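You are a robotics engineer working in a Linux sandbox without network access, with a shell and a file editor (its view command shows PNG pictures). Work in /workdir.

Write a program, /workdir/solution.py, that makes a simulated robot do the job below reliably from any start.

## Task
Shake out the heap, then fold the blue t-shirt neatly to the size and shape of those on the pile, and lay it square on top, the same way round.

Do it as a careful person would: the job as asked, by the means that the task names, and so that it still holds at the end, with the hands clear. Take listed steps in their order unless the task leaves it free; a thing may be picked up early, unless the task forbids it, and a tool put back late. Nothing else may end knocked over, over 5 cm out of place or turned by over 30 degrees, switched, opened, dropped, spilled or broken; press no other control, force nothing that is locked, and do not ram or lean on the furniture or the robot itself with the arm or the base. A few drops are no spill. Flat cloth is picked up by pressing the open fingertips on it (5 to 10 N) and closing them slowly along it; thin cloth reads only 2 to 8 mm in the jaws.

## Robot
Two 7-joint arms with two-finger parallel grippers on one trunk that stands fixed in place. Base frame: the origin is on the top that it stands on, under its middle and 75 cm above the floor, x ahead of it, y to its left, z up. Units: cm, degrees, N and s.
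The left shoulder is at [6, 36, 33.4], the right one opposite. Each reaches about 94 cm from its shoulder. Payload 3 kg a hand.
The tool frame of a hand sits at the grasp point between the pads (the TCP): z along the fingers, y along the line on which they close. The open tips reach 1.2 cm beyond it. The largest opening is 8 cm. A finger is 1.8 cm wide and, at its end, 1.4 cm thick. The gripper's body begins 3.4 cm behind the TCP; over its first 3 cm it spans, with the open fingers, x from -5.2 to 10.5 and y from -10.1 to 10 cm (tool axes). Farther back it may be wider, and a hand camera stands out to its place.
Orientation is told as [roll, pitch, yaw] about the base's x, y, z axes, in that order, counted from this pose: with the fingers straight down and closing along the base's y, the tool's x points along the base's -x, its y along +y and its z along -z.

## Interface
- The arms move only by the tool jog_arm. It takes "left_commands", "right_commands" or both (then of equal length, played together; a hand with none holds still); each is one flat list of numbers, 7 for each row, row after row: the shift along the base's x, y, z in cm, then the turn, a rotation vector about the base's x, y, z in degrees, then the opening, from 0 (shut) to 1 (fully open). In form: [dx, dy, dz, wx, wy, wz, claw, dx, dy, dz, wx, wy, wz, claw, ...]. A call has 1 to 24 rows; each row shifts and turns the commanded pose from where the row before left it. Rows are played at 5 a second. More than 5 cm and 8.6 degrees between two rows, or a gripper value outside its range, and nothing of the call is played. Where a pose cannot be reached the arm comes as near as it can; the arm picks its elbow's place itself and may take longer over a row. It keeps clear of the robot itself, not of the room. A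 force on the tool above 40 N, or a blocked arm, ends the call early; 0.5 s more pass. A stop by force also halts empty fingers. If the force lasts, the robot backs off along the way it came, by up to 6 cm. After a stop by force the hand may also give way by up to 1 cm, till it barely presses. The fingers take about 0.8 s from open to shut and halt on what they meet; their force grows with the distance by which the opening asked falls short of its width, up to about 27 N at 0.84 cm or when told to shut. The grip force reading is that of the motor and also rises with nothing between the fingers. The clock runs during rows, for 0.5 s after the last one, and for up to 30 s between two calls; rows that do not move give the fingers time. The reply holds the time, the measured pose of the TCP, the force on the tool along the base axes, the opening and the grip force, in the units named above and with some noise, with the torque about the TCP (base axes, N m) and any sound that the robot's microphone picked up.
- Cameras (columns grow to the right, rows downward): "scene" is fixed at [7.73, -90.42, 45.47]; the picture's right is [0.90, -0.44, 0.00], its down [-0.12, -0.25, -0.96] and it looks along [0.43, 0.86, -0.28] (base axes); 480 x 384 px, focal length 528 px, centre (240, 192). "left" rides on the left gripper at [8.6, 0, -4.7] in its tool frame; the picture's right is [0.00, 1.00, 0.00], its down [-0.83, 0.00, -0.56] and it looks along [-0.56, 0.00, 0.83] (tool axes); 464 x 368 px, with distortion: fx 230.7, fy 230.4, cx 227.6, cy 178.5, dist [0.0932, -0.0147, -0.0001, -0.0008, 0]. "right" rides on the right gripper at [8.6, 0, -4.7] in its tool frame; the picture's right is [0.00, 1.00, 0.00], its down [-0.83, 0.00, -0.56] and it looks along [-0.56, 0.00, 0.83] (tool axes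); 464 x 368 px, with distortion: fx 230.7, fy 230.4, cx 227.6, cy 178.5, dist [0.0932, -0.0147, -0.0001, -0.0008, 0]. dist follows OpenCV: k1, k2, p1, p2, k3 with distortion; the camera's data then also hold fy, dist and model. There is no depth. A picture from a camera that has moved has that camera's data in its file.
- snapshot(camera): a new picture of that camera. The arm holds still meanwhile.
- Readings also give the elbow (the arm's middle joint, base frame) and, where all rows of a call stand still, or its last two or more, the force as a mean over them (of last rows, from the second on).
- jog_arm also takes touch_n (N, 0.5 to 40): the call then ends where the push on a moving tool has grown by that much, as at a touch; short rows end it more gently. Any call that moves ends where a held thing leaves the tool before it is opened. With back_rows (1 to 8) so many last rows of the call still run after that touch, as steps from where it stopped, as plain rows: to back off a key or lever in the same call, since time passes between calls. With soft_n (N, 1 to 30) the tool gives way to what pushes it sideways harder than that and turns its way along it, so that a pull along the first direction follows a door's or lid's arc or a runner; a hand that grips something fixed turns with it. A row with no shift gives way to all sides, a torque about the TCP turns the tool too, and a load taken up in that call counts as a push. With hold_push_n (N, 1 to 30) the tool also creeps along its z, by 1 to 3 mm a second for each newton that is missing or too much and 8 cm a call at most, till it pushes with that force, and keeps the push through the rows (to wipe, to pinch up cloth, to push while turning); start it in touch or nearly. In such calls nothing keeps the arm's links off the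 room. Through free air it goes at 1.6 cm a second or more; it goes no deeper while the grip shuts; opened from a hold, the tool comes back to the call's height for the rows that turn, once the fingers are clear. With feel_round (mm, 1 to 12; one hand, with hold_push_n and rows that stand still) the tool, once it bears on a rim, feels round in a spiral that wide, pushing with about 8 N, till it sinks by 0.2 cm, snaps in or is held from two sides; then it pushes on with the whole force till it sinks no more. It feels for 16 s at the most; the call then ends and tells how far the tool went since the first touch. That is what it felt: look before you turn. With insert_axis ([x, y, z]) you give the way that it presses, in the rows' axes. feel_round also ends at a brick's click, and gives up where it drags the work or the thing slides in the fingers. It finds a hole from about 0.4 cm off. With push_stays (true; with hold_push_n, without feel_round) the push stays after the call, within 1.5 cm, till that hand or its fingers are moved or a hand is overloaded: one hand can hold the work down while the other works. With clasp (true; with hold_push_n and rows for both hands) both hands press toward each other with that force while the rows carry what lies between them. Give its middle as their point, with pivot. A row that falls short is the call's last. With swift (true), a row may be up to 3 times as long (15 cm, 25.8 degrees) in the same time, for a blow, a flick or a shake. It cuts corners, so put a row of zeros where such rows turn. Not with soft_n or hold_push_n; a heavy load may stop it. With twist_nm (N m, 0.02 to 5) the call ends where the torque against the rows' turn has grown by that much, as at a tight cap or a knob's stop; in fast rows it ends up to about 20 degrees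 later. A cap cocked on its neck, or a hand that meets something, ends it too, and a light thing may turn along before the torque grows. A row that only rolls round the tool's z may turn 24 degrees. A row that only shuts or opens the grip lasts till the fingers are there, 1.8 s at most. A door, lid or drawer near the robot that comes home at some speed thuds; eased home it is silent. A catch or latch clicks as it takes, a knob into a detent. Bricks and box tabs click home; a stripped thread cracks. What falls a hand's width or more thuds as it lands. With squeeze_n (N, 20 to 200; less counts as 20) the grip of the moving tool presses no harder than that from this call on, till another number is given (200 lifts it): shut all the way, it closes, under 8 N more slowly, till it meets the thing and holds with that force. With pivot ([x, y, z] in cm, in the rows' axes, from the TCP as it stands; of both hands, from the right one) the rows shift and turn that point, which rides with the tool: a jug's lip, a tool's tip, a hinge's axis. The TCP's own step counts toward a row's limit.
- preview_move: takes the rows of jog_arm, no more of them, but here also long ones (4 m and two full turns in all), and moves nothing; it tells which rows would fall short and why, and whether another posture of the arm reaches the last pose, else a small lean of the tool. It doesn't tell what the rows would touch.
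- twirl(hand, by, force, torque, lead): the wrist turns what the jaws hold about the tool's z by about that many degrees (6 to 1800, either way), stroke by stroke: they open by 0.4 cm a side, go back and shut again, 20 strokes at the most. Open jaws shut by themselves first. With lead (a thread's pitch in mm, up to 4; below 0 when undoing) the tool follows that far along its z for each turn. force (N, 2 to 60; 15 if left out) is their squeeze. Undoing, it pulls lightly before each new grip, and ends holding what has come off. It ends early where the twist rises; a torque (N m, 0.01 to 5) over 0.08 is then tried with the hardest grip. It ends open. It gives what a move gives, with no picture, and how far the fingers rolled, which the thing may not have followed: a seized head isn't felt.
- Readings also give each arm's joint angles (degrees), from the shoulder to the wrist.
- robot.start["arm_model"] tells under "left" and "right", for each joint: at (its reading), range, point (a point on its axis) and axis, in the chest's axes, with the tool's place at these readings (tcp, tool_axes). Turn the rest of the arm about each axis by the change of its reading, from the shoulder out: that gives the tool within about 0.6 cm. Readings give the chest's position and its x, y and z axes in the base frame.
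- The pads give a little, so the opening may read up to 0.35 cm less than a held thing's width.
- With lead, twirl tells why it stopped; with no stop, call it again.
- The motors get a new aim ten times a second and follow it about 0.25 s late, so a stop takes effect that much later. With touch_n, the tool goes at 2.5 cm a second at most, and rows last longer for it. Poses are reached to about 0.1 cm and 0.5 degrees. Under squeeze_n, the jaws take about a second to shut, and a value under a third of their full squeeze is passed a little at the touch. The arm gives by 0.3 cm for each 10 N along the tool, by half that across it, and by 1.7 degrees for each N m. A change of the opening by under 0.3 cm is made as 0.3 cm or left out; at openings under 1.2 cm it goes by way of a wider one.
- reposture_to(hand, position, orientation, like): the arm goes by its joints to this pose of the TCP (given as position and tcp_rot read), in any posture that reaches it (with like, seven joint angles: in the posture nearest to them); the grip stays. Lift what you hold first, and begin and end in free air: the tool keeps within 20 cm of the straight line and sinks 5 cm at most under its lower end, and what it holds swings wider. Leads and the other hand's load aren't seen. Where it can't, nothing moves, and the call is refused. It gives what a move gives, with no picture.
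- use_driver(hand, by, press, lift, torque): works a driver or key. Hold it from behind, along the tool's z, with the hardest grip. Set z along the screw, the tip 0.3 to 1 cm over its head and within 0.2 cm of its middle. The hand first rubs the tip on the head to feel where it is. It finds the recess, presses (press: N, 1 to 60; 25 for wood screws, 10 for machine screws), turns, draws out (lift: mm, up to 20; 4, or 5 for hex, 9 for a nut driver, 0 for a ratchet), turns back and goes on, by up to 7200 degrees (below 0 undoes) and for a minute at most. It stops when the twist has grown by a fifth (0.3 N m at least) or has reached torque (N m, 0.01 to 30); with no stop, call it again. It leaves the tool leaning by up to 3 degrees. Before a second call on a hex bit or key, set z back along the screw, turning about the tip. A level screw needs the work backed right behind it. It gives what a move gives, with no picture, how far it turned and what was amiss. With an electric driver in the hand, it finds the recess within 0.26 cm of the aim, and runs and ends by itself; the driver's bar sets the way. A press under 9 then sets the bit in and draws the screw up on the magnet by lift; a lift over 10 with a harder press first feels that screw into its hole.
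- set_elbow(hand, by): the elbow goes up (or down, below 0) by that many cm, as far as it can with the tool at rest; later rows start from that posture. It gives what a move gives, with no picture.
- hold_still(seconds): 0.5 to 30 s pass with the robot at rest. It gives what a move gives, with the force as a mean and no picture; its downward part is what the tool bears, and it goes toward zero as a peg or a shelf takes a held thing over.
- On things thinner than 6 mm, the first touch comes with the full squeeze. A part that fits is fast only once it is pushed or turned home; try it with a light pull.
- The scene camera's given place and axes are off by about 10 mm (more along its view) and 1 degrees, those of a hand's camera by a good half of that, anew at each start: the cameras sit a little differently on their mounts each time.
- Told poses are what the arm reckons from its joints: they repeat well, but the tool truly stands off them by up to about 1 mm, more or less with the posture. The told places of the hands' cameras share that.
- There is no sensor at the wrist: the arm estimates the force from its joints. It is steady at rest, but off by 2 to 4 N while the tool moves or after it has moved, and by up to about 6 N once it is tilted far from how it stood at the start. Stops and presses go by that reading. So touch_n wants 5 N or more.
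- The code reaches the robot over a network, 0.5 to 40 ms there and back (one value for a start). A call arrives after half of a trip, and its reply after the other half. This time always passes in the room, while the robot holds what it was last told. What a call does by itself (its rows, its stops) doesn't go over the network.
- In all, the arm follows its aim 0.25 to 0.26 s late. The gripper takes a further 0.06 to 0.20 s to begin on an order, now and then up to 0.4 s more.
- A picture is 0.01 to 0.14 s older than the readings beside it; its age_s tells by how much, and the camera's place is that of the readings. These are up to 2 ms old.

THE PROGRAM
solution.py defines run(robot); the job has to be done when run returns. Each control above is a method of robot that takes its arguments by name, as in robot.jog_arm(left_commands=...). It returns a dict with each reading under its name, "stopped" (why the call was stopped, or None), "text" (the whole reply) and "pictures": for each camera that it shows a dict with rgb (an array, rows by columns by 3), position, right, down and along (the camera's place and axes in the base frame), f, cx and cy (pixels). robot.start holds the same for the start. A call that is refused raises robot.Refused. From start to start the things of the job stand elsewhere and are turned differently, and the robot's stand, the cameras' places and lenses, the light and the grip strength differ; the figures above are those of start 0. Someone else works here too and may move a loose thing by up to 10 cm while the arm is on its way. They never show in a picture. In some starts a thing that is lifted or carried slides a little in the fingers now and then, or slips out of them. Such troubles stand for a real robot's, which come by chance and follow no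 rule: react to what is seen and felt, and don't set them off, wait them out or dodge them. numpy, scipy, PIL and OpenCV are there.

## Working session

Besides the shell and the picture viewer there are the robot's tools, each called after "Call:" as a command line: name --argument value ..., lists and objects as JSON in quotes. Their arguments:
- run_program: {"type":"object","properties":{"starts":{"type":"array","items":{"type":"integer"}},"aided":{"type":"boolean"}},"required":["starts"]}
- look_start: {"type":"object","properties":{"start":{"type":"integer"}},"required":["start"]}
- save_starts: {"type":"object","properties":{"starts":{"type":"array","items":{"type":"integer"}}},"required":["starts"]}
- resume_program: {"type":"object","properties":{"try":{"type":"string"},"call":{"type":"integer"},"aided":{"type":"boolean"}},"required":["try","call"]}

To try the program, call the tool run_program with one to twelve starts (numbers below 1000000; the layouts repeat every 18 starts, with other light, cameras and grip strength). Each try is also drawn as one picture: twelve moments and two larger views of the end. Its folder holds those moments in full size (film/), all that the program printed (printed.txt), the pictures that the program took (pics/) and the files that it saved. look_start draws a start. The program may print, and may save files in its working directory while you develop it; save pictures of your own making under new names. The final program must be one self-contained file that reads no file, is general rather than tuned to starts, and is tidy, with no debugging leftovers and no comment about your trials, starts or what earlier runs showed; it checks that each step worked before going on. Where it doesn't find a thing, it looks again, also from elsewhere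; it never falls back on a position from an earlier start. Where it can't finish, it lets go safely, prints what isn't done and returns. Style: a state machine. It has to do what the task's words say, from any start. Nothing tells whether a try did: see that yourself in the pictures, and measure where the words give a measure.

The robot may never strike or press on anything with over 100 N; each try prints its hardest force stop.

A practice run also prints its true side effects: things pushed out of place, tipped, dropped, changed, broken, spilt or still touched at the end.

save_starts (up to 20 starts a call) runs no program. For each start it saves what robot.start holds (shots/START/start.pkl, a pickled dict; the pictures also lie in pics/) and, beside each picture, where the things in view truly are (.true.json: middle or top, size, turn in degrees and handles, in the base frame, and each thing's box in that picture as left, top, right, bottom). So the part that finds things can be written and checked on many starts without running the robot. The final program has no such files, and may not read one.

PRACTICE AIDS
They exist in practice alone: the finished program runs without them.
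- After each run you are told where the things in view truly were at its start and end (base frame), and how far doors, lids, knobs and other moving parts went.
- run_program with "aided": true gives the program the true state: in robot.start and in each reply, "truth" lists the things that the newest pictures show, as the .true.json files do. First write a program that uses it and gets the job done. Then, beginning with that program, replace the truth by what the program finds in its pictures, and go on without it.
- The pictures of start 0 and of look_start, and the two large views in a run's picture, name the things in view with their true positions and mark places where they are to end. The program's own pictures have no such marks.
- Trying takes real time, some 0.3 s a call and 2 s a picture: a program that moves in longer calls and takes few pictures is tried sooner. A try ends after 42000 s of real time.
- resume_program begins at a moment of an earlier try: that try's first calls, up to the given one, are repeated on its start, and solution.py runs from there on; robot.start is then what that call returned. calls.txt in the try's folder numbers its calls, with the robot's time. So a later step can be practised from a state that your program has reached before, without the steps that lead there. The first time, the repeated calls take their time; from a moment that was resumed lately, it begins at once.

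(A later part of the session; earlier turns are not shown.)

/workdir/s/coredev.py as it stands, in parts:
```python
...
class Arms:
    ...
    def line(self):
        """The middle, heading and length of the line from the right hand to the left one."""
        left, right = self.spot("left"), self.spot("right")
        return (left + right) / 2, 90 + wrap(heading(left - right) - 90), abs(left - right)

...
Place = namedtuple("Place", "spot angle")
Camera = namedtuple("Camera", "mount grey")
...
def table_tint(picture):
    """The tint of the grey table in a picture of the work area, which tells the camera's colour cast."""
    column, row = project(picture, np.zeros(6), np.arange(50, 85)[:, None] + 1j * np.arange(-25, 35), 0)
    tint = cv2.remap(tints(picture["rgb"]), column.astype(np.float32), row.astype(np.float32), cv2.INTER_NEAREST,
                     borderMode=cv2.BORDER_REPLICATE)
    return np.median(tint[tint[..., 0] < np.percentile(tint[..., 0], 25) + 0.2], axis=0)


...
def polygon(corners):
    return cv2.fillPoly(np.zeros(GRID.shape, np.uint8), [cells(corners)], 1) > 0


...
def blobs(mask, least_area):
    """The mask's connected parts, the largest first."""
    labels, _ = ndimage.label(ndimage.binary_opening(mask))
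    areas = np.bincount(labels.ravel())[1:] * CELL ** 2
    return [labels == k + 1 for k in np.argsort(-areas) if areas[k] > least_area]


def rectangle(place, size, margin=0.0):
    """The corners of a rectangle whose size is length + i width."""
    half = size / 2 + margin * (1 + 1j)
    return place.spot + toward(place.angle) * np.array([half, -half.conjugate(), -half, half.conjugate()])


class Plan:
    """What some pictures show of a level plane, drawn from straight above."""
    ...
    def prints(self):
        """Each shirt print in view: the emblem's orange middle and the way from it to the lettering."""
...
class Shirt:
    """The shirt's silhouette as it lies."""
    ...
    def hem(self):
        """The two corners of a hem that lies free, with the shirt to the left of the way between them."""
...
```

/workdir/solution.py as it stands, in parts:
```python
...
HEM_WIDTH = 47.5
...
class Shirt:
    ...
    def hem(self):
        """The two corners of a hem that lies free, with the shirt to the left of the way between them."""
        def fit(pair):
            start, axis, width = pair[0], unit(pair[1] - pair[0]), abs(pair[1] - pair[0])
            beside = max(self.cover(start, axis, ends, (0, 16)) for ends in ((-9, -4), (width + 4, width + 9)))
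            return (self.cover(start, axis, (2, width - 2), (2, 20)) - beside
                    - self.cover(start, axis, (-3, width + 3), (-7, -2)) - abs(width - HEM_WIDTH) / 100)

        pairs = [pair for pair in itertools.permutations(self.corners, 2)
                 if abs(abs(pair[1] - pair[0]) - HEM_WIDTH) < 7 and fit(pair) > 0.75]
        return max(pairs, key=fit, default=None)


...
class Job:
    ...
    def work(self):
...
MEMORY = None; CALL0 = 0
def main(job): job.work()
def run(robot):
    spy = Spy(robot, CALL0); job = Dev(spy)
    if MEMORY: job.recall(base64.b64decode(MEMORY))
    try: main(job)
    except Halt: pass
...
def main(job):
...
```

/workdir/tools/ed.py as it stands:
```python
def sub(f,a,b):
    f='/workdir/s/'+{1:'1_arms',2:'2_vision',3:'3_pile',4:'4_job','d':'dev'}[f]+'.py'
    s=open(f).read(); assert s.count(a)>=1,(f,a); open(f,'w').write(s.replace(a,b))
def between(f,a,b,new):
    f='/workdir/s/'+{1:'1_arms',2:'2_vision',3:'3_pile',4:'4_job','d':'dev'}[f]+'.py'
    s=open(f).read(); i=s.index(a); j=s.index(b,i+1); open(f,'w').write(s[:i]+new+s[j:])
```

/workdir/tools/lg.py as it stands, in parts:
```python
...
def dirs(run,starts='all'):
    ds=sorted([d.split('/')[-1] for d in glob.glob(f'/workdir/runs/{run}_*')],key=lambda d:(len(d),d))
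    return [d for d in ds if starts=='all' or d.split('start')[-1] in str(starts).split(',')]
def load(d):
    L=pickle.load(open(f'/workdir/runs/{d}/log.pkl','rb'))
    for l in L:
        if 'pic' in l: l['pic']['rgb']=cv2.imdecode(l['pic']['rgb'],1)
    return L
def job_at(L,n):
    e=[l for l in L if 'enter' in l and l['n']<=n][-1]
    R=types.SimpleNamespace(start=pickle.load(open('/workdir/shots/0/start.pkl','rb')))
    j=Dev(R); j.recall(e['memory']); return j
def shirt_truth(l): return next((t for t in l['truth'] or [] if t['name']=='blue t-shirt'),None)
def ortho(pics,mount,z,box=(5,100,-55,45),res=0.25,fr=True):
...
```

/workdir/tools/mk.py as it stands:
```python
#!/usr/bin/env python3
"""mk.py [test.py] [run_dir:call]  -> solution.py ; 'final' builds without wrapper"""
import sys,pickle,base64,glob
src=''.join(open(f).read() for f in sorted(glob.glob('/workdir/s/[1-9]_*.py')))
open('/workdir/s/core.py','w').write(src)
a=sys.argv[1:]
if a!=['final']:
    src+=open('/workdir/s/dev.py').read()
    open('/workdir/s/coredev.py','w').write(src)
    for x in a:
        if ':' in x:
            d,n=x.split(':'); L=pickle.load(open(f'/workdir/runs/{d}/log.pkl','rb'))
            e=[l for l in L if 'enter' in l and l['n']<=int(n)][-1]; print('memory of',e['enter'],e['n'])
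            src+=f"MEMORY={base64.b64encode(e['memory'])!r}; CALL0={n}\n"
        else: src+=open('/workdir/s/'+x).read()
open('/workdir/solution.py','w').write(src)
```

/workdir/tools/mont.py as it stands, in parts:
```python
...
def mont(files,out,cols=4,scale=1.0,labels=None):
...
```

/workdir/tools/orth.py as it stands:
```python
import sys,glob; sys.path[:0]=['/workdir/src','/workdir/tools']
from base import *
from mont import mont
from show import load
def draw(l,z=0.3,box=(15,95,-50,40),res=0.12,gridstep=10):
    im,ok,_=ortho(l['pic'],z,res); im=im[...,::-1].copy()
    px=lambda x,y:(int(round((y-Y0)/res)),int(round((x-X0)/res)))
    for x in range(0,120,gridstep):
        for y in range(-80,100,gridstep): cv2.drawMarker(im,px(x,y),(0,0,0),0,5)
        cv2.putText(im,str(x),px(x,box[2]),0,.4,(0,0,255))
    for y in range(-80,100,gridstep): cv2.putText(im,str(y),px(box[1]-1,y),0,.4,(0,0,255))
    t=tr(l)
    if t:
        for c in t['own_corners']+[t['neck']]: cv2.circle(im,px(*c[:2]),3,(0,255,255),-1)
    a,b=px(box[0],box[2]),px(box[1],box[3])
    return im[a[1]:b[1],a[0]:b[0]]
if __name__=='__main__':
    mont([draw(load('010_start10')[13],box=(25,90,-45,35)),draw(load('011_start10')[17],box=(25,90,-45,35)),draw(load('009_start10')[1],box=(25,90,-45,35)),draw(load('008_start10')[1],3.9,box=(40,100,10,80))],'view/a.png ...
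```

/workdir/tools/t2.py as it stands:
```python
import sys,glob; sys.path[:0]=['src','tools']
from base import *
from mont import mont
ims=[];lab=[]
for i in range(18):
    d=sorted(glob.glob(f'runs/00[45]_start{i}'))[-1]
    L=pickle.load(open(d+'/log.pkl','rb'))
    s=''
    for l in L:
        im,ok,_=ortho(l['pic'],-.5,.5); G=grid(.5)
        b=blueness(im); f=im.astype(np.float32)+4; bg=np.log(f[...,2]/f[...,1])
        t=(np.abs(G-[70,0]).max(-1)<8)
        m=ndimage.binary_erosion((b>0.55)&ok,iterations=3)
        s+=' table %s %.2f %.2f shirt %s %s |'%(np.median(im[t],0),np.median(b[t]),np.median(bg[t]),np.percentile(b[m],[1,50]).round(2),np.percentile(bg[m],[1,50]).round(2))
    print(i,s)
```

```bash
cd /workdir && ls -lt /tmp/*.py | head; cat tools/o.py tools/mont.py tools/n.sh; ls -t /tmp/*.png | head -5
```

```text
-rw-r--r-- 1 agent agent 757 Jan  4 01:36 /tmp/a.py
import sys; sys.path[:0]=['/workdir/src','/workdir/tools']
from orth import *
# o.py box z res cols run:idx ...
box=eval(sys.argv[1]); z=float(sys.argv[2]); res=float(sys.argv[3])
ims=[];lab=[]
for s in sys.argv[5:]:
    r,i=s.split(':'); d=glob.glob(f'/workdir/runs/{r}*')[0].split('/')[-1]; L=load(d)
    for j,l in enumerate(L):
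        if 'pic' in l and (str(j) in i.split(',') or l['tag']+'/'+l['cam'][0] in i.split(',') or '*/'+l['cam'][0]==i):
            ims.append(draw(l,z,box,res)); lab.append(f"{r} {j} {l['tag']}")
mont(ims,'/workdir/view/a.png',int(sys.argv[4]),1,lab)
import sys,cv2,numpy as np
def mont(files,out,cols=4,scale=1.0,labels=None):
    ims=[]
    for i,f in enumerate(files):
        im=cv2.imread(f) if isinstance(f,str) else f.copy()
        im=cv2.resize(im,None,fx=scale,fy=scale,interpolation=cv2.INTER_AREA if scale<1 else cv2.INTER_CUBIC)
        t=labels[i] if labels else (f[-32:] if isinstance(f,str) else str(i))
        cv2.putText(im,t,(3,13),0,0.42,(0,0,0),3);cv2.putText(im,t,(3,13),0,0.42,(0,255,255),1)
        ims.append(im)
    h=max(i.shape[0] for i in ims);w=max(i.shape[1] for i in ims)
    cols=min(cols,len(ims))
    rows=(len(ims)+cols-1)//cols
    M=np.zeros((rows*h,cols*w,3),np.uint8)
    for k,i in enumerate(ims):
        M[k//cols*h:k//cols*h+i.shape[0],k%cols*w:k%cols*w+i.shape[1]]=i
    cv2.imwrite(out,M)
if __name__=='__main__':
    mont(sys.argv[4:],sys.argv[1],int(sys.argv[2]),float(sys.argv[3]))
#!/bin/bash
sed -E 's/ q=\[[^]]*\]//g; s/; the commanded.*//; s/err=0\.[0-3]\/[01] //g; s/, /,/g' /workdir/runs/$1/notes.txt | cut -c1-${2:-200}ls: cannot access '/tmp/*.png': No such file or directory
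```

```bash
cd /workdir && cat tools/orth.py; cat > tools/oldhem.py <<'E'
import sys; sys.path.insert(0,'/workdir/tools')
from lg import *
import pickle
ims=[];labs=[]
for run in ('007','008','009','010','011','012','013','014'):
  for d in dirs(run):
    try: L=pickle.load(open(f'/workdir/runs/{d}/log.pkl','rb'))
    except Exception as e: continue
    grey=None
    for i,l in enumerate(L):
        if 'pic' in l and l.get('cam')=='left' and l['pic']['position'][2]>45:
            p=l['pic']
            if p['rgb'].ndim<3: p['rgb']=cv2.imdecode(p['rgb'],1)
            if grey is None: grey=table_tint(p)
            pl=Plan([p],Camera(np.zeros(6),grey),0.5)
            b=blobs(pl.cloth&~polygon(rectangle(Place(69.3+47.7j,-13),37+29j,4)),150)
            if not b: continue
            s=Shirt(b[0],pl.prints()); h=s.hem()
            im,px=ortho([p],np.zeros(6),0.5,(5,110,-55,45),0.4)
            for c in s.corners: cv2.circle(im,px(c),2,(0,255,255),-1)
            if h: cv2.line(im,px(h[0]),px(h[1]),(0,0,255),1)
            if h or s.mask.sum()*.09>1200:
                ims.append(im); labs.append(f"{d[:3]}#{i} {abs(h[0]-h[1]) if h else 0:.0f}")
mont(ims,'/workdir/view/a.png',6,1,labs); print(len(ims))
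E
python3 tools/oldhem.py
```

```text
import sys,glob; sys.path[:0]=['/workdir/src','/workdir/tools']
from base import *
from mont import mont
from show import load
def draw(l,z=0.3,box=(15,95,-50,40),res=0.12,gridstep=10):
    im,ok,_=ortho(l['pic'],z,res); im=im[...,::-1].copy()
    px=lambda x,y:(int(round((y-Y0)/res)),int(round((x-X0)/res)))
    for x in range(0,120,gridstep):
        for y in range(-80,100,gridstep): cv2.drawMarker(im,px(x,y),(0,0,0),0,5)
        cv2.putText(im,str(x),px(x,box[2]),0,.4,(0,0,255))
    for y in range(-80,100,gridstep): cv2.putText(im,str(y),px(box[1]-1,y),0,.4,(0,0,255))
    t=tr(l)
    if t:
        for c in t['own_corners']+[t['neck']]: cv2.circle(im,px(*c[:2]),3,(0,255,255),-1)
    a,b=px(box[0],box[2]),px(box[1],box[3])
    return im[a[1]:b[1],a[0]:b[0]]
if __name__=='__main__':
    mont([draw(load('010_start10')[13],box=(25,90,-45,35)),draw(load('011_start10')[17],box=(25,90,-45,35)),draw(load('009_start10')[1],box=(25,90,-45,35)),draw(load('008_start10')[1],3.9,box=(40,100,10,80))],'view/a.png',2)
12
```

View /workdir/view/a.png

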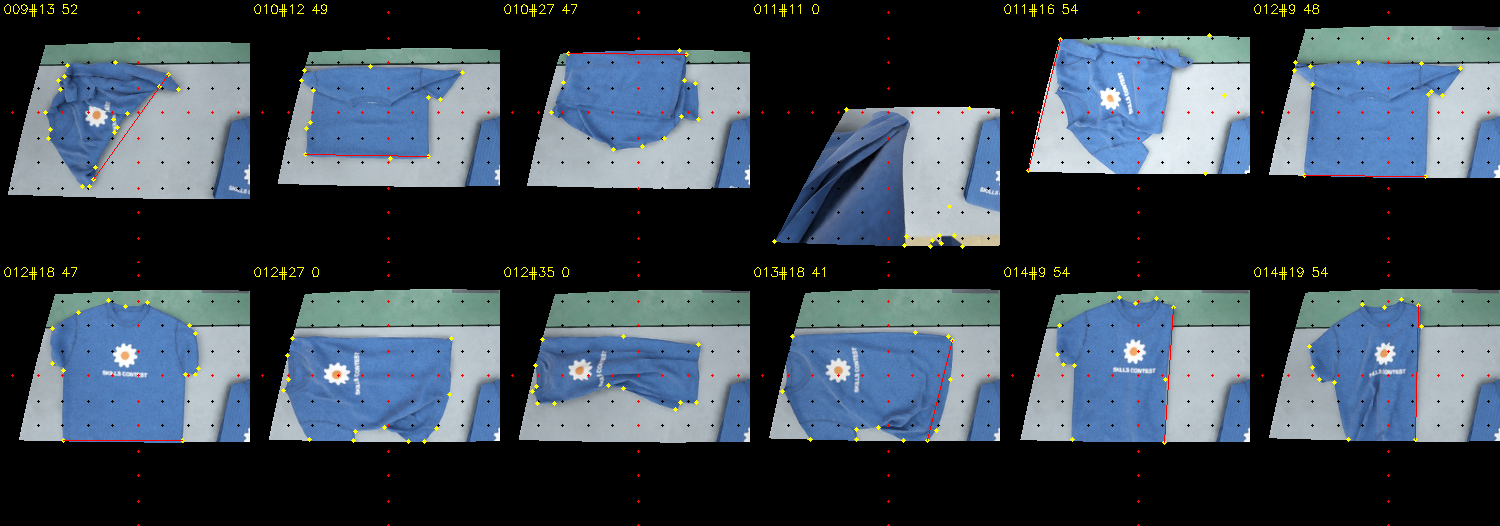

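```bash
cd /workdir && python3 - <<'E'
import sys; sys.path.insert(0,'tools')
from ed import *
sub(2,"- HEM_WIDTH) < 7 and fit(pair) > 0.75]","- HEM_WIDTH) < 6 and fit(pair) > 0.82]")
open('s/t2.py','w').write('''def main(job):
    job.stop=lambda j,n:j.robot.t>TMAX and n not in("assess","inspect") or j.visits["recover"]>=4
    job.work()
TMAX=220
''')
E
python3 tools/mk.py t2.py; python3 -m py_compile solution.py
```

```text
(no output)
```

Call:
run_program --starts '[54,56,60,63,64,68]' --aided true

```text
start 54: the program ran to its end; ended at 232 s after 135 calls; force stops 0; side effects: none; picture: runs/027_start54/film.png
truly, at the start (base frame, cm): blue t-shirt middle [44.9, -18.4, 3.6], its own corners (two of the hem, then the upper outer ends) [[35.6, -20.3, -0.3], [45.7, -16.4, -0.6], [38.4, -31.9, 0.4], [37.3, -13.3, -0.7]], the middle of its top edge [56.2, -20.3, -0.3], 12% lying open
truly, at the end (base frame, cm): blue t-shirt middle [34.9, 3.0, 0.8], its own corners (two of the hem, then the upper outer ends) [[23.6, -12.1, 0.4], [29.5, 18.1, -0.6], [29.1, 3.2, -0.5], [26.7, 5.5, 0.3]], the middle of its top edge [16.0, 4.4, -0.6], 34% lying open
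t=231 shake shake spread spread lay_flat fold_side fold_side fold_bottom

start 56: the program ran to its end; ended at 251 s after 150 calls; force stops 1, the hardest at 48 N; side effects: shirts was pushed out of place; picture: runs/027_start56/film.png
truly, at the start (base frame, cm): blue t-shirt middle [69.5, -29.2, 3.5], its own corners (two of the hem, then the upper outer ends) [[61.9, -34.7, -0.4], [69.5, -27.0, -0.7], [69.1, -44.1, 0.3], [60.5, -27.6, -0.7]], the middle of its top edge [80.6, -26.3, -0.4], 12% lying open; folded blue t-shirt middle [59.7, 33.6, 2.1], turned 141.0 degrees
truly, at the end (base frame, cm): blue t-shirt middle [50.8, -2.8, -0.4], its own corners (two of the hem, then the upper outer ends) [[86.0, 20.1, -0.6], [82.0, -26.8, 0.4], [34.5, -36.9, 1.6], [36.6, 32.9, 0.8]], the middle of its top edge [45.1, -3.3, -0.2], 79% lying open
t=250 shake shake spread trouble shake shake spread spread

start 60: the program ran to its end; ended at 241 s after 150 calls; force stops 0; side effects: shirts was pushed out of place; picture: runs/027_start60/film.png
truly, at the start (base frame, cm): blue t-shirt middle [41.2, -31.9, 4.8], its own corners (two of the hem, then the upper outer ends) [[48.5, -37.5, -0.4], [46.4, -35.2, -0.4], [50.9, -29.0, 2.0], [49.7, -29.5, -0.4]], the middle of its top edge [38.5, -30.3, 8.2], 10% lying open
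truly, at the end (base frame, cm): blue t-shirt middle [44.1, 0.2, -0.1], its own corners (two of the hem, then the upper outer ends) [[79.4, -23.9, -0.2], [79.2, 23.6, 0.6], [27.1, 24.8, 0.1], [25.8, -22.3, -0.4]], the middle of its top edge [19.0, 1.1, -0.4], 91% lying open
t=240 shake shake spread spread lay_flat lay_flat lay_flat lay_flat

start 63: the program ran to its end; ended at 226 s after 134 calls; force stops 0; side effects: shirt is still touched; picture: runs/027_start63/film.png
truly, at the start (base frame, cm): blue t-shirt middle [36.6, -38.3, 3.9], its own corners (two of the hem, then the upper outer ends) [[45.9, -39.9, 0.0], [35.1, -39.9, -0.3], [47.6, -28.2, 0.7], [41.8, -45.9, -0.3]], the middle of its top edge [26.8, -32.4, 0.0], 12% lying open; folded blue t-shirt middle [80.0, 25.9, 2.5], turned 60.0 degrees; folded blue t-shirt middle [80.0, 26.2, 0.5], turned 57.0 degrees
truly, at the end (base frame, cm): blue t-shirt middle [56.4, -5.8, 1.0], its own corners (two of the hem, then the upper outer ends) [[78.4, -20.9, 3.8], [63.8, -9.6, 1.5], [43.5, 15.4, -0.3], [41.0, 2.4, 2.9]], the middle of its top edge [33.1, 4.4, 0.7], 32% lying open
t=226 shake shake trouble trouble shake shake shake trouble trouble

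start 64: the program ran to its end; ended at 231 s after 136 calls; force stops 0; side effects: none; picture: runs/027_start64/film.png
truly, at the start (base frame, cm): blue t-shirt middle [46.4, -23.6, 4.6], its own corners (two of the hem, then the upper outer ends) [[54.8, -27.4, -0.6], [52.2, -25.6, -0.6], [55.1, -18.6, 1.8], [54.0, -19.3, -0.6]], the middle of its top edge [43.4, -22.7, 8.0], 10% lying open
truly, at the end (base frame, cm): blue t-shirt middle [44.9, 2.3, -0.1], its own corners (two of the hem, then the upper outer ends) [[77.7, -20.0, 0.0], [79.3, 20.3, -0.5], [30.1, 22.4, -0.6], [26.7, -20.5, -0.6]], the middle of its top edge [17.0, 2.8, -0.6], 85% lying open
t=230 shake shake spread lay_flat lay_flat lay_flat lay_flat

start 68: the program ran to its end; ended at 178 s after 114 calls; force stops 0; side effects: none; picture: runs/027_start68/film.png
truly, at the start (base frame, cm): blue t-shirt middle [51.2, -16.8, 4.9], its own corners (two of the hem, then the upper outer ends) [[60.0, -19.2, -0.3], [57.2, -17.9, -0.3], [59.0, -10.4, 2.1], [58.1, -11.4, -0.4]], the middle of its top edge [48.1, -16.3, 8.2], 10% lying open
truly, at the end (base frame, cm): blue t-shirt middle [60.1, -6.3, 0.9], its own corners (two of the hem, then the upper outer ends) [[31.7, 15.6, -0.3], [39.5, 7.2, 1.9], [77.0, -27.6, 0.4], [47.0, 7.8, 2.1]], the middle of its top edge [70.0, -21.4, 1.4], 29% lying open
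t=178 shake shake trouble trouble shake shake trouble trouble
```

```bash
cd /workdir; cat > tools/seq.py <<'E'
"""seq.py run starts [res] [first] [last] : the overview of every assess with the chosen grips"""
import sys; sys.path.insert(0,'/workdir/tools')
from lg import *
res=float(sys.argv[3]) if len(sys.argv)>3 else 0.45
sel=slice(*[int(a) for a in sys.argv[4:6]]) if len(sys.argv)>5 else slice(None)
rows=[]
for d in dirs(sys.argv[1],sys.argv[2]):
    L=load(d); ims=[];labs=[]
    for i,l in enumerate(L):
        if l.get('enter') in ('assess','inspect','draw'):
            P=[];nxt=None
            for m in L[i+1:]:
                if 'enter' in m: nxt=m;break
                P.append(m)
            if len(P)<2: continue
            j=job_at(L,(nxt or l)['n'])
            im,px=ortho([p['pic'] for p in P[-2:]],j.camera.mount,j.arms.table_z+0.6,(5,100,-50,45),res)
            t=shirt_truth(P[-2]) or shirt_truth(P[-1])
            if t:
                for c,col in zip(t['own_corners']+[t['neck']],[(0,255,255)]*2+[(255,0,255)]*2+[(255,255,255)]): cv2.circle(im,px(complex(*c[:2])),2,col,-1)
            if nxt and j.grips and nxt['enter'] not in('shake','fetch_pile'):
                for h,g in j.grips.items(): cv2.drawMarker(im,px(g),(0,0,255) if h=='right' else (0,255,0),1,7,1)
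            ims.append(im); labs.append(f"{d.split('start')[1]}#{P[-1]['n']} >{nxt['enter'] if nxt else ''}")
    rows.append((ims[sel],labs[sel]))
mont(sum([r[0] for r in rows],[]),'/workdir/view/a.png',int(1700/(95/res)),1,sum([r[1] for r in rows],[]))
E
python3 tools/seq.py 027 all; grep -h -E "TROUBLE|END|Trace" runs/027*/notes.txt
```

```text
END t=231 home=[(56.4, 55.8), -5.0] pile=[(56.4, 55.8), -5.0] size=(36.7, 27.8) zt=-0.73 mount=[[0.31, 0.42, -0.38, -0.11, 0.64, 0.15], [0.02, 0.03, 5.26]]
TROUBLE spread stopped in row 7 (right hand): the force on the tool passed its limit at 48 N (the readings are from after the stop); the commanded pose is now the me
END t=250 home=[(59.7, 33.5), 51.9] pile=[(50.5, 53.7), -1.0] size=(36.8, 27.5) zt=-0.70 mount=[[0.16, 0.84, -0.19, -0.3, 0.51, 0.17], [0.16, 0.06, 5.37]]
END t=240 home=[(72.2, 30.6), -26.5] pile=[(77.2, 48.8), -3.1] size=(36.7, 28.2) zt=-0.44 mount=[[0.25, 0.51, -0.15, -0.25, 0.6, 0.11], [0.1, 0.03, 5.37]]
TROUBLE spread the right hand holds no cloth
TROUBLE shake the right hand holds no cloth
TROUBLE spread the right hand holds no cloth
TROUBLE shake the right hand holds no cloth
END t=226 home=[(79.8, 26.0), -29.3] pile=[(75.5, 28.5), -30.0] size=(36.5, 28.0) zt=-0.37 mount=[[0.36, 0.71, -0.37, -0.63, 0.37, -0.15], [0.15, 0.05, 5.2]]
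END t=230 home=[(69.3, 47.8), -12.6] pile=[(69.8, 50.3), -11.2] size=(36.6, 28.2) zt=-0.70 mount=[[0.48, 0.86, 0.28, -0.13, 0.4, -0.31], [0.04, 0.02, 5.19]]
TROUBLE spread the right hand holds no cloth
TROUBLE shake the right hand holds no cloth
TROUBLE spread the right hand holds no cloth
TROUBLE shake the right hand holds no cloth
END t=178 home=[(63.7, 56.4), 12.5] pile=[(63.7, 56.4), 12.5] size=(36.7, 28.4) zt=-0.46 mount=[[0.05, 0.72, 0.14, -0.31, 0.1, -0.07], [0.09, 0.02, 5.27]]
```

View /workdir/view/a.png

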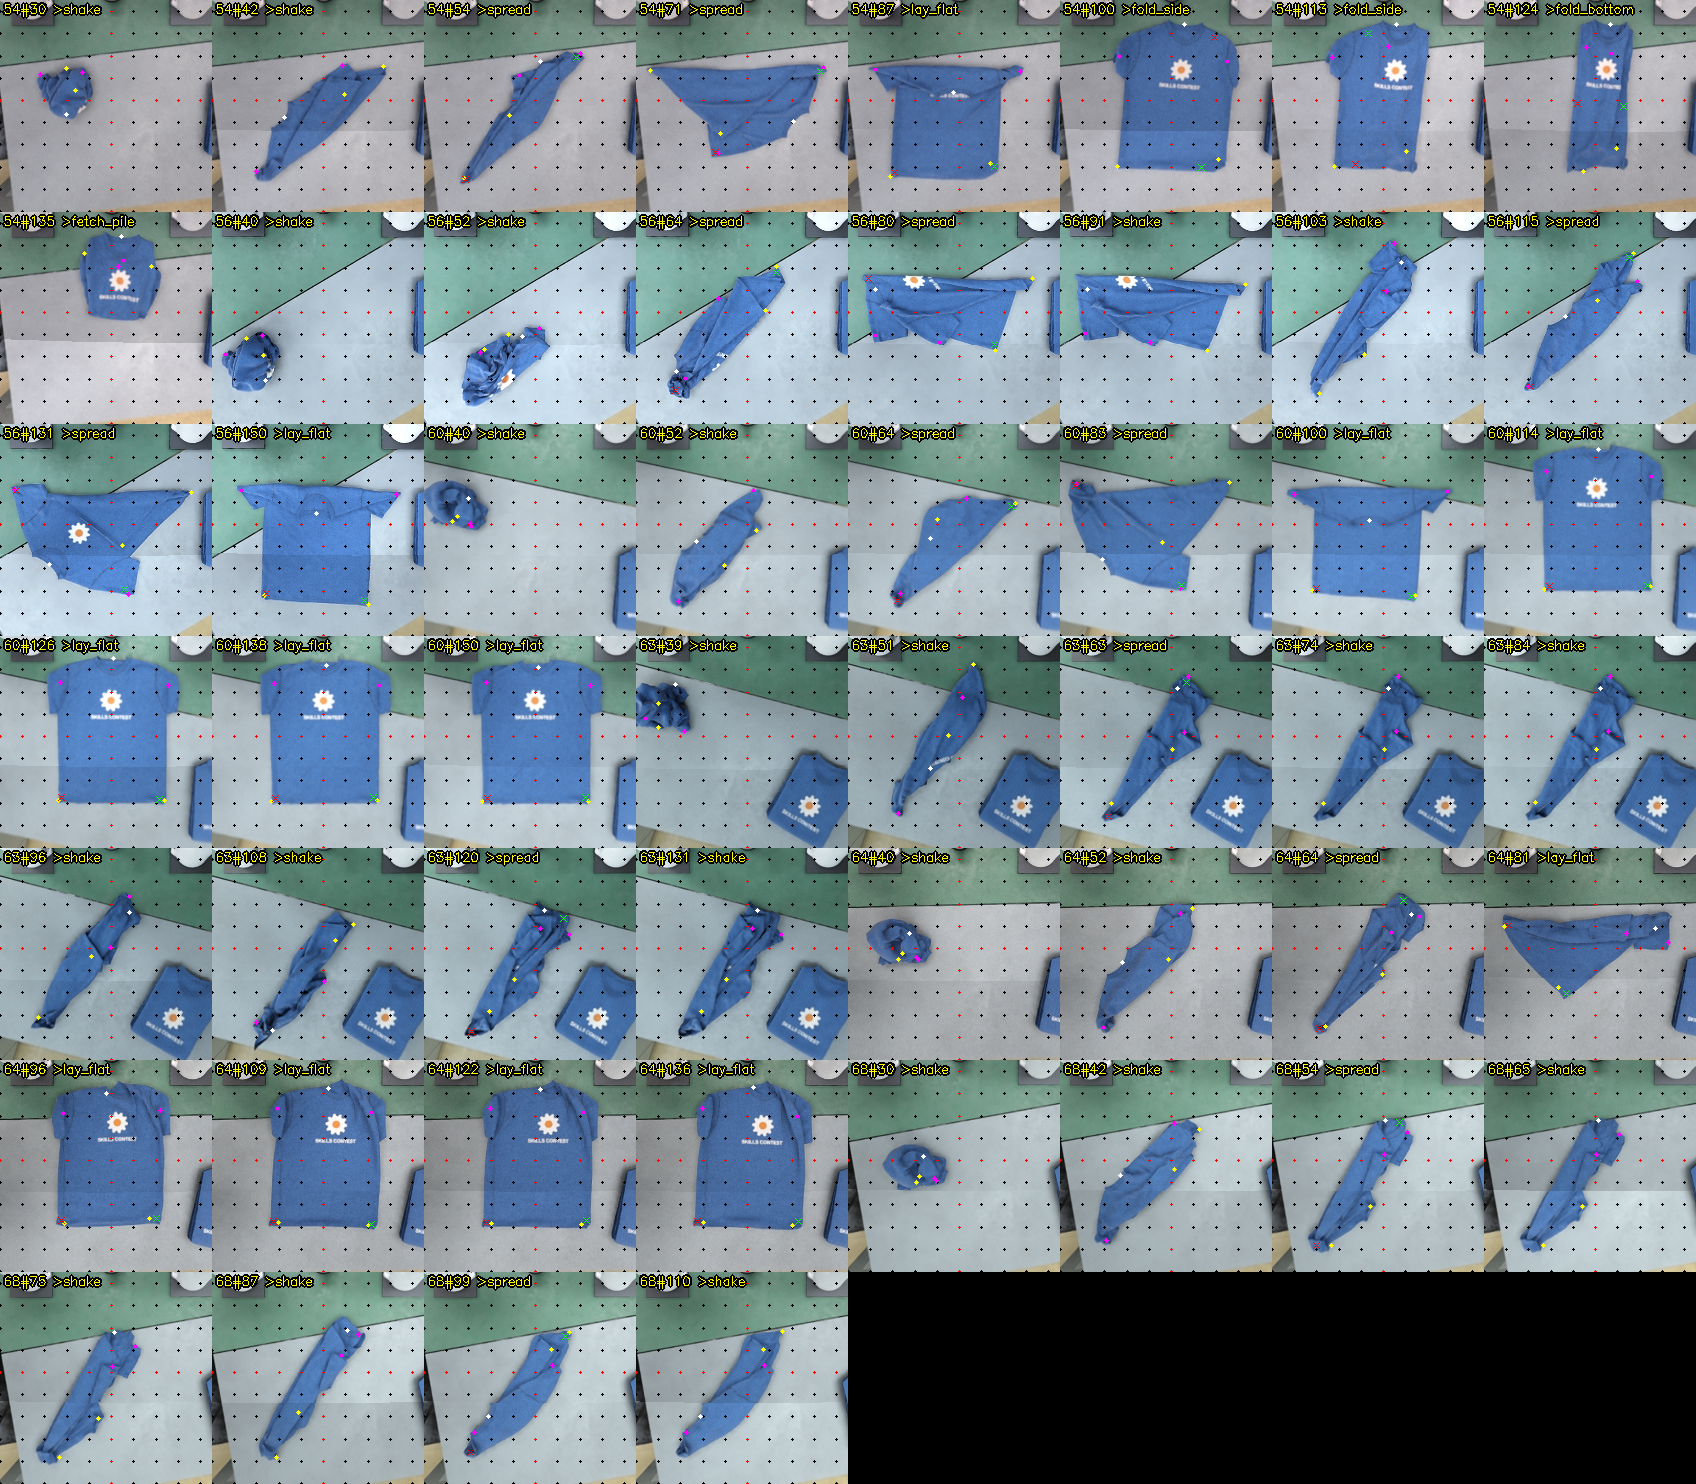

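```bash
cd /workdir && cat > tools/n.sh <<'E'
#!/bin/bash
# n.sh dir from to [width]
python3 - "$@" <<'P'
import sys,re
d,a,b=sys.argv[1],int(sys.argv[2]),int(sys.argv[3]); w=int(sys.argv[4]) if len(sys.argv)>4 else 220; n=0
for l in open(f'/workdir/runs/{d}/notes.txt'):
    m=re.search(r'#(\d+)',l)
    if m: n=int(m.group(1))
    if a<=n<=b and ' snap' not in l:
        if len(sys.argv)<6: l=re.sub(r' q=\[[^]]*\]','',l)
        print(re.sub(r'; the commanded.*','',l.strip())[:w])
P
E
tools/n.sh 027_start68 54 72; echo; tools/n.sh 027_start63 20 40; tools/n.sh 027_start63 63 70; echo; tools/n.sh 027_start56 40 47;  tools/n.sh 027_start56 80 86 300 q
```

```text
STATE spread after #54 t=74 grips={'left': (33.0, 7.1), 'right': (88.3, -30.2)} pile=[(63.7, 56.4), 12.5]
#55 jog n=7S dt=3.8 t=78 re=2 l[32.9,6.9,11.8][0,0,-34] F=[0,1,0] o=5.05 r[88.3,-30.1,12.2][-11,14,144] F=[0,1,1] o=4.99
#56 jog n=3 dt=1.3 t=79 re=11 l[33.0,7.2,1.9][0,0,-34] F=[-1,1,0] o=5.05 r[88.4,-30.2,2.3][-11,14,145] F=[1,0,2] o=4.99
#57 jog n=6H dt=6.5 t=86 re=134 l[33.0,7.1,1.2][0,0,-34] F=[-2,1,8] o=0.67 r[88.9,-30.1,1.0][-11,14,145] F=[-5,-2,7] o=0.00
TROUBLE spread the right hand holds no cloth
STATE recover after #57 t=86 grips= pile=[(63.7, 56.4), 12.5]
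#58 jog n=1 dt=0.7 t=86 re=15 l[33.0,7.1,1.2][0,0,-34] F=[-2,1,9] o=0.67
#59 jog n=3 dt=2.7 t=89 re=48 l[32.9,7.3,6.9][0,0,-34] F=[-1,2,0] o=4.96 r[88.8,-30.2,6.6][-11,14,145] F=[2,0,0] o=5.05
STATE assess after #59 t=89 grips= pile=[(63.7, 56.4), 12.5]
#60 jog n=8S dt=3.0 t=92 re=3 l[39.0,3.0,59.0][0,24,0] F=[-2,1,0] o=7.95 r[39.0,-45.0,40.0][0,0,20] F=[3,0,0] o=8.00
#63 jog n=2S dt=2.0 t=94 re=1 l[47.0,3.0,58.0][0,-4,0] F=[-2,1,1] o=7.95 r[39.1,-45.0,40.0][0,0,20] F=[2,0,0] o=8.00
STATE shake after #65 t=94 grips={'left': (33.0, 7.1), 'right': (88.3, -30.2)} pile=[(63.7, 56.4), 12.5]
#66 jog n=5S dt=2.9 t=97 re=2 l[34.9,52.0,39.9][0,-1,-20] F=[0,0,0] o=7.95 r[88.3,-30.2,12.4][12,-13,-38] F=[0,1,2] o=4.99
#67 jog n=3 dt=1.2 t=98 re=1 r[88.2,-30.2,2.1][12,-14,-39] F=[1,1,2] o=4.99
#68 jog n=6H dt=2.1 t=100 re=15 r[88.5,-30.2,1.3][12,-13,-39] F=[1,2,1] o=0.00
TROUBLE shake the right hand holds no cloth
STATE recover after #68 t=100 grips= pile=[(63.7, 56.4), 12.5]
#69 jog n=3 dt=1.6 t=102 re=21 r[88.5,-30.2,7.2][12,-13,-39] F=[2,1,3] o=4.96
STATE assess after #69 t=102 grips= pile=[(63.7, 56.4), 12.5]
#70 jog n=6S dt=2.3 t=104 re=2 l[39.0,3.0,59.0][0,24,0] F=[-2,0,-1] o=7.95 r[38.9,-45.0,40.0][0,0,20] F=[1,0,0] o=7.97

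#22 jog n=4S dt=3.2 t=24 re=1 l[78.5,18.6,34.0][0,0,66] F=[-1,-1,-1] o=8.00 r[39.1,-45.0,40.0][0,0,20] F=[-1,0,-1] o=8.00
STATE make_room after #24 t=24 grips=None pile=[(79.8, 26.0), -29.3]
DRAG [(79.8, 26.0), -29.3] -> [(74.6, 29.0), -29.3]
#25 jog n=4S dt=3.1 t=27 re=1 l[79.8,26.0,13.5][0,0,-8] F=[-2,-2,0] o=8.00 r[38.9,-45.0,40.0][0,0,20] F=[-1,0,0] o=8.00
#26 jog n=4 dt=2.1 t=30 re=1 l[79.8,26.0,5.2][0,0,-8] F=[-2,0,0] o=8.00
#27 jog n=10H dt=2.6 t=32 re=6 l[75.0,28.8,4.3][0,0,-8] F=[4,-4,10] o=8.00
#28 jog n=6S dt=1.7 t=34 re=3 l[38.6,29.3,58.2][0,24,0] F=[-2,0,0] o=8.00 r[39.0,-45.0,40.0][0,0,20] F=[-3,0,-1] o=8.00
#31 jog n=2S dt=2.2 t=36 re=1 l[47.0,29.0,58.1][0,-3,0] F=[-1,0,0] o=8.00 r[39.0,-45.0,40.1][0,0,20] F=[-2,1,-2] o=8.00
STATE assess after #33 t=36 grips= pile=[(75.5, 28.5), -30.0]
#34 jog n=3S dt=2.7 t=39 re=1 l[39.1,3.0,58.9][0,24,0] F=[-2,0,0] o=8.00 r[39.0,-45.0,40.0][0,0,20] F=[-1,0,-2] o=8.00
#37 jog n=2S dt=2.1 t=41 re=1 l[46.9,3.0,58.0][0,-4,0] F=[0,1,0] o=8.00 r[39.1,-45.0,40.0][0,0,20] F=[-1,0,-1] o=8.00
STATE shake after #39 t=41 grips=None pile=[(75.5, 28.5), -30.0]
#40 jog n=5S dt=2.8 t=44 re=2 l[35.0,52.0,40.0][-1,0,-20] F=[-2,0,1] o=8.00 r[45.0,-27.7,12.4][0,0,54] F=[-2,-1,1] o=5.00
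STATE spread after #63 t=92 grips={'left': (25.8, 6.7), 'right': (86.1, -28.5)} pile=[(75.5, 28.5), -30.0]
#64 jog n=7S dt=3.3 t=95 re=2 l[25.9,6.8,11.8][0,0,-30] F=[0,1,-2] o=5.00 r[86.2,-28.5,12.3][-6,8,149] F=[-1,-1,0] o=5.00
#65 jog n=3 dt=1.8 t=97 re=19 l[25.8,6.5,1.9][0,0,-30] F=[-1,0,1] o=5.00 r[86.0,-28.4,2.0][-6,8,149] F=[-3,0,-1] o=5.00
#66 jog n=6H dt=3.6 t=101 re=63 l[25.9,6.5,1.1][0,0,-30] F=[0,-1,8] o=0.47 r[86.2,-28.4,1.1][-6,8,149] F=[-6,-3,6] o=0.00
TROUBLE spread the right hand holds no cloth
STATE recover after #66 t=101 grips= pile=[(75.5, 28.5), -30.0]
#67 jog n=1 dt=0.7 t=101 re=13 l[25.9,6.5,1.1][0,0,-30] F=[0,-1,9] o=0.47
#68 jog n=3 dt=2.7 t=104 re=46 l[25.8,6.6,6.9][0,0,-30] F=[-2,0,0] o=5.00 r[86.2,-28.5,6.6][-6,8,149] F=[-1,0,-2] o=5.04
STATE assess after #68 t=104 grips= pile=[(75.5, 28.5), -30.0]
#69 jog n=8S dt=3.1 t=107 re=3 l[38.9,3.0,59.0][0,24,0] F=[-1,0,1] o=8.00 r[39.0,-44.9,40.1][0,0,20] F=[0,0,-1] o=8.00

STATE shake after #40 t=44 grips=None pile=[(50.5, 53.7), -1.0]
#41 jog n=5S dt=3.0 t=47 re=12 l[35.0,52.0,39.9][0,0,-20] F=[0,0,0] o=8.00 r[61.3,-28.1,12.4][0,0,-9] F=[-1,-1,-2] o=4.99
#42 jog n=3 dt=1.1 t=48 re=27 r[61.4,-28.2,2.5][0,0,-9] F=[-2,0,4] o=4.99
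#43 jog n=7H dt=3.4 t=52 re=139 r[61.4,-28.1,1.9][0,0,-9] F=[0,-1,7] o=1.03
#44 jog n=13S dt=3.6 t=55 re=117 r[48.6,-4.1,81.6][21,-18,-12] F=[0,2,3] o=0.97 SHORT  reach, approached as far as the arm can: row 11 (row 11: the arm is stretched; short by 5.4 cm and 7.0 degrees) right joints allow a 
#45 jog n=23S dt=5.9 t=61 re=148 r[82.1,-27.1,3.1][0,0,-9] F=[-1,0,3] o=0.92
#46 jog n=3 dt=1.6 t=63 re=41 r[82.1,-27.0,8.9][0,0,-9] F=[-1,0,0] o=4.97
STATE assess after #46 t=63 grips= pile=[(50.5, 53.7), -1.0]
#47 jog n=6S dt=2.8 t=66 re=10 l[39.0,3.1,59.0][0,24,0] F=[-1,-2,-1] o=8.00 r[39.2,-44.9,40.0][0,0,20] F=[-1,0,-2] o=7.96
STATE spread after #80 t=120 grips={'left': (64.5, 15.5), 'right': (34.7, -40.9)} pile=[(50.5, 53.7), -1.0]
#81 jog n=6S dt=2.8 t=123 re=2 l[64.4,15.4,12.0][0,0,-118] F=[-1,0,-1] o=4.99 q=[2,30,18,111,-14,41,-89] r[34.6,-41.0,12.1][10,4,63] F=[-1,-1,2] o=4.99 q=[-20,-12,11,168,4,35,-74]
#82 jog n=3 dt=1.0 t=124 re=7 l[64.6,15.6,1.9][0,0,-118] F=[-1,-1,0] o=4.99 q=[4,42,15,109,-19,31,-87] r[34.7,-41.0,2.2][11,3,62] F=[0,0,0] o=4.99 q=[-20,13,7,165,-9,13,-66]
#83 jog n=7H dt=3.9 t=128 re=72 l[64.7,15.6,0.8][0,0,-118] F=[0,1,1] o=0.39 q=[5,44,14,108,-20,30,-86] r[34.4,-40.9,0.8][10,3,62] F=[0,0,2] o=0.48 q=[-18,17,5,165,-11,9,-64] STOP stopped in row 7 (right hand): the force on the tool passed its limit at 48 N (the readings are from after the
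TROUBLE spread stopped in row 7 (right hand): the force on the tool passed its limit at 48 N (the readings are from after the stop)
STATE recover after #83 t=128 grips= pile=[(50.5, 53.7), -1.0]
#84 jog n=1 dt=0.7 t=129 re=14 l[64.7,15.6,0.8][0,0,-118] F=[0,1,1] o=0.39 q=[5,44,14,108,-20,30,-86] r[34.4,-40.9,0.8][9,3,62] F=[0,0,1] o=0.48 q=[-17,17,4,165,-12,8,-64]
#85 jog n=3 dt=2.2 t=131 re=24 l[64.7,15.7,6.7][0,0,-118] F=[1,-1,0] o=4.99 q=[2,36,17,110,-17,35,-87] r[34.4,-41.0,6.7][9,3,62] F=[-3,0,-1] o=5.01 q=[-23,1,13,169,-1,20,-72]
STATE assess after #85 t=131 grips= pile=[(50.5, 53.7), -1.0]
#86 jog n=8S dt=2.3 t=133 re=2 l[39.0,3.0,59.0][0,24,0] F=[-1,0,0] o=7.98 q=[12,1,26,78,16,120,43] r[39.0,-45.0,40.0][0,0,20] F=[1,1,1] o=8.00 q=[-30,-40,12,145,8,75,-43]
```

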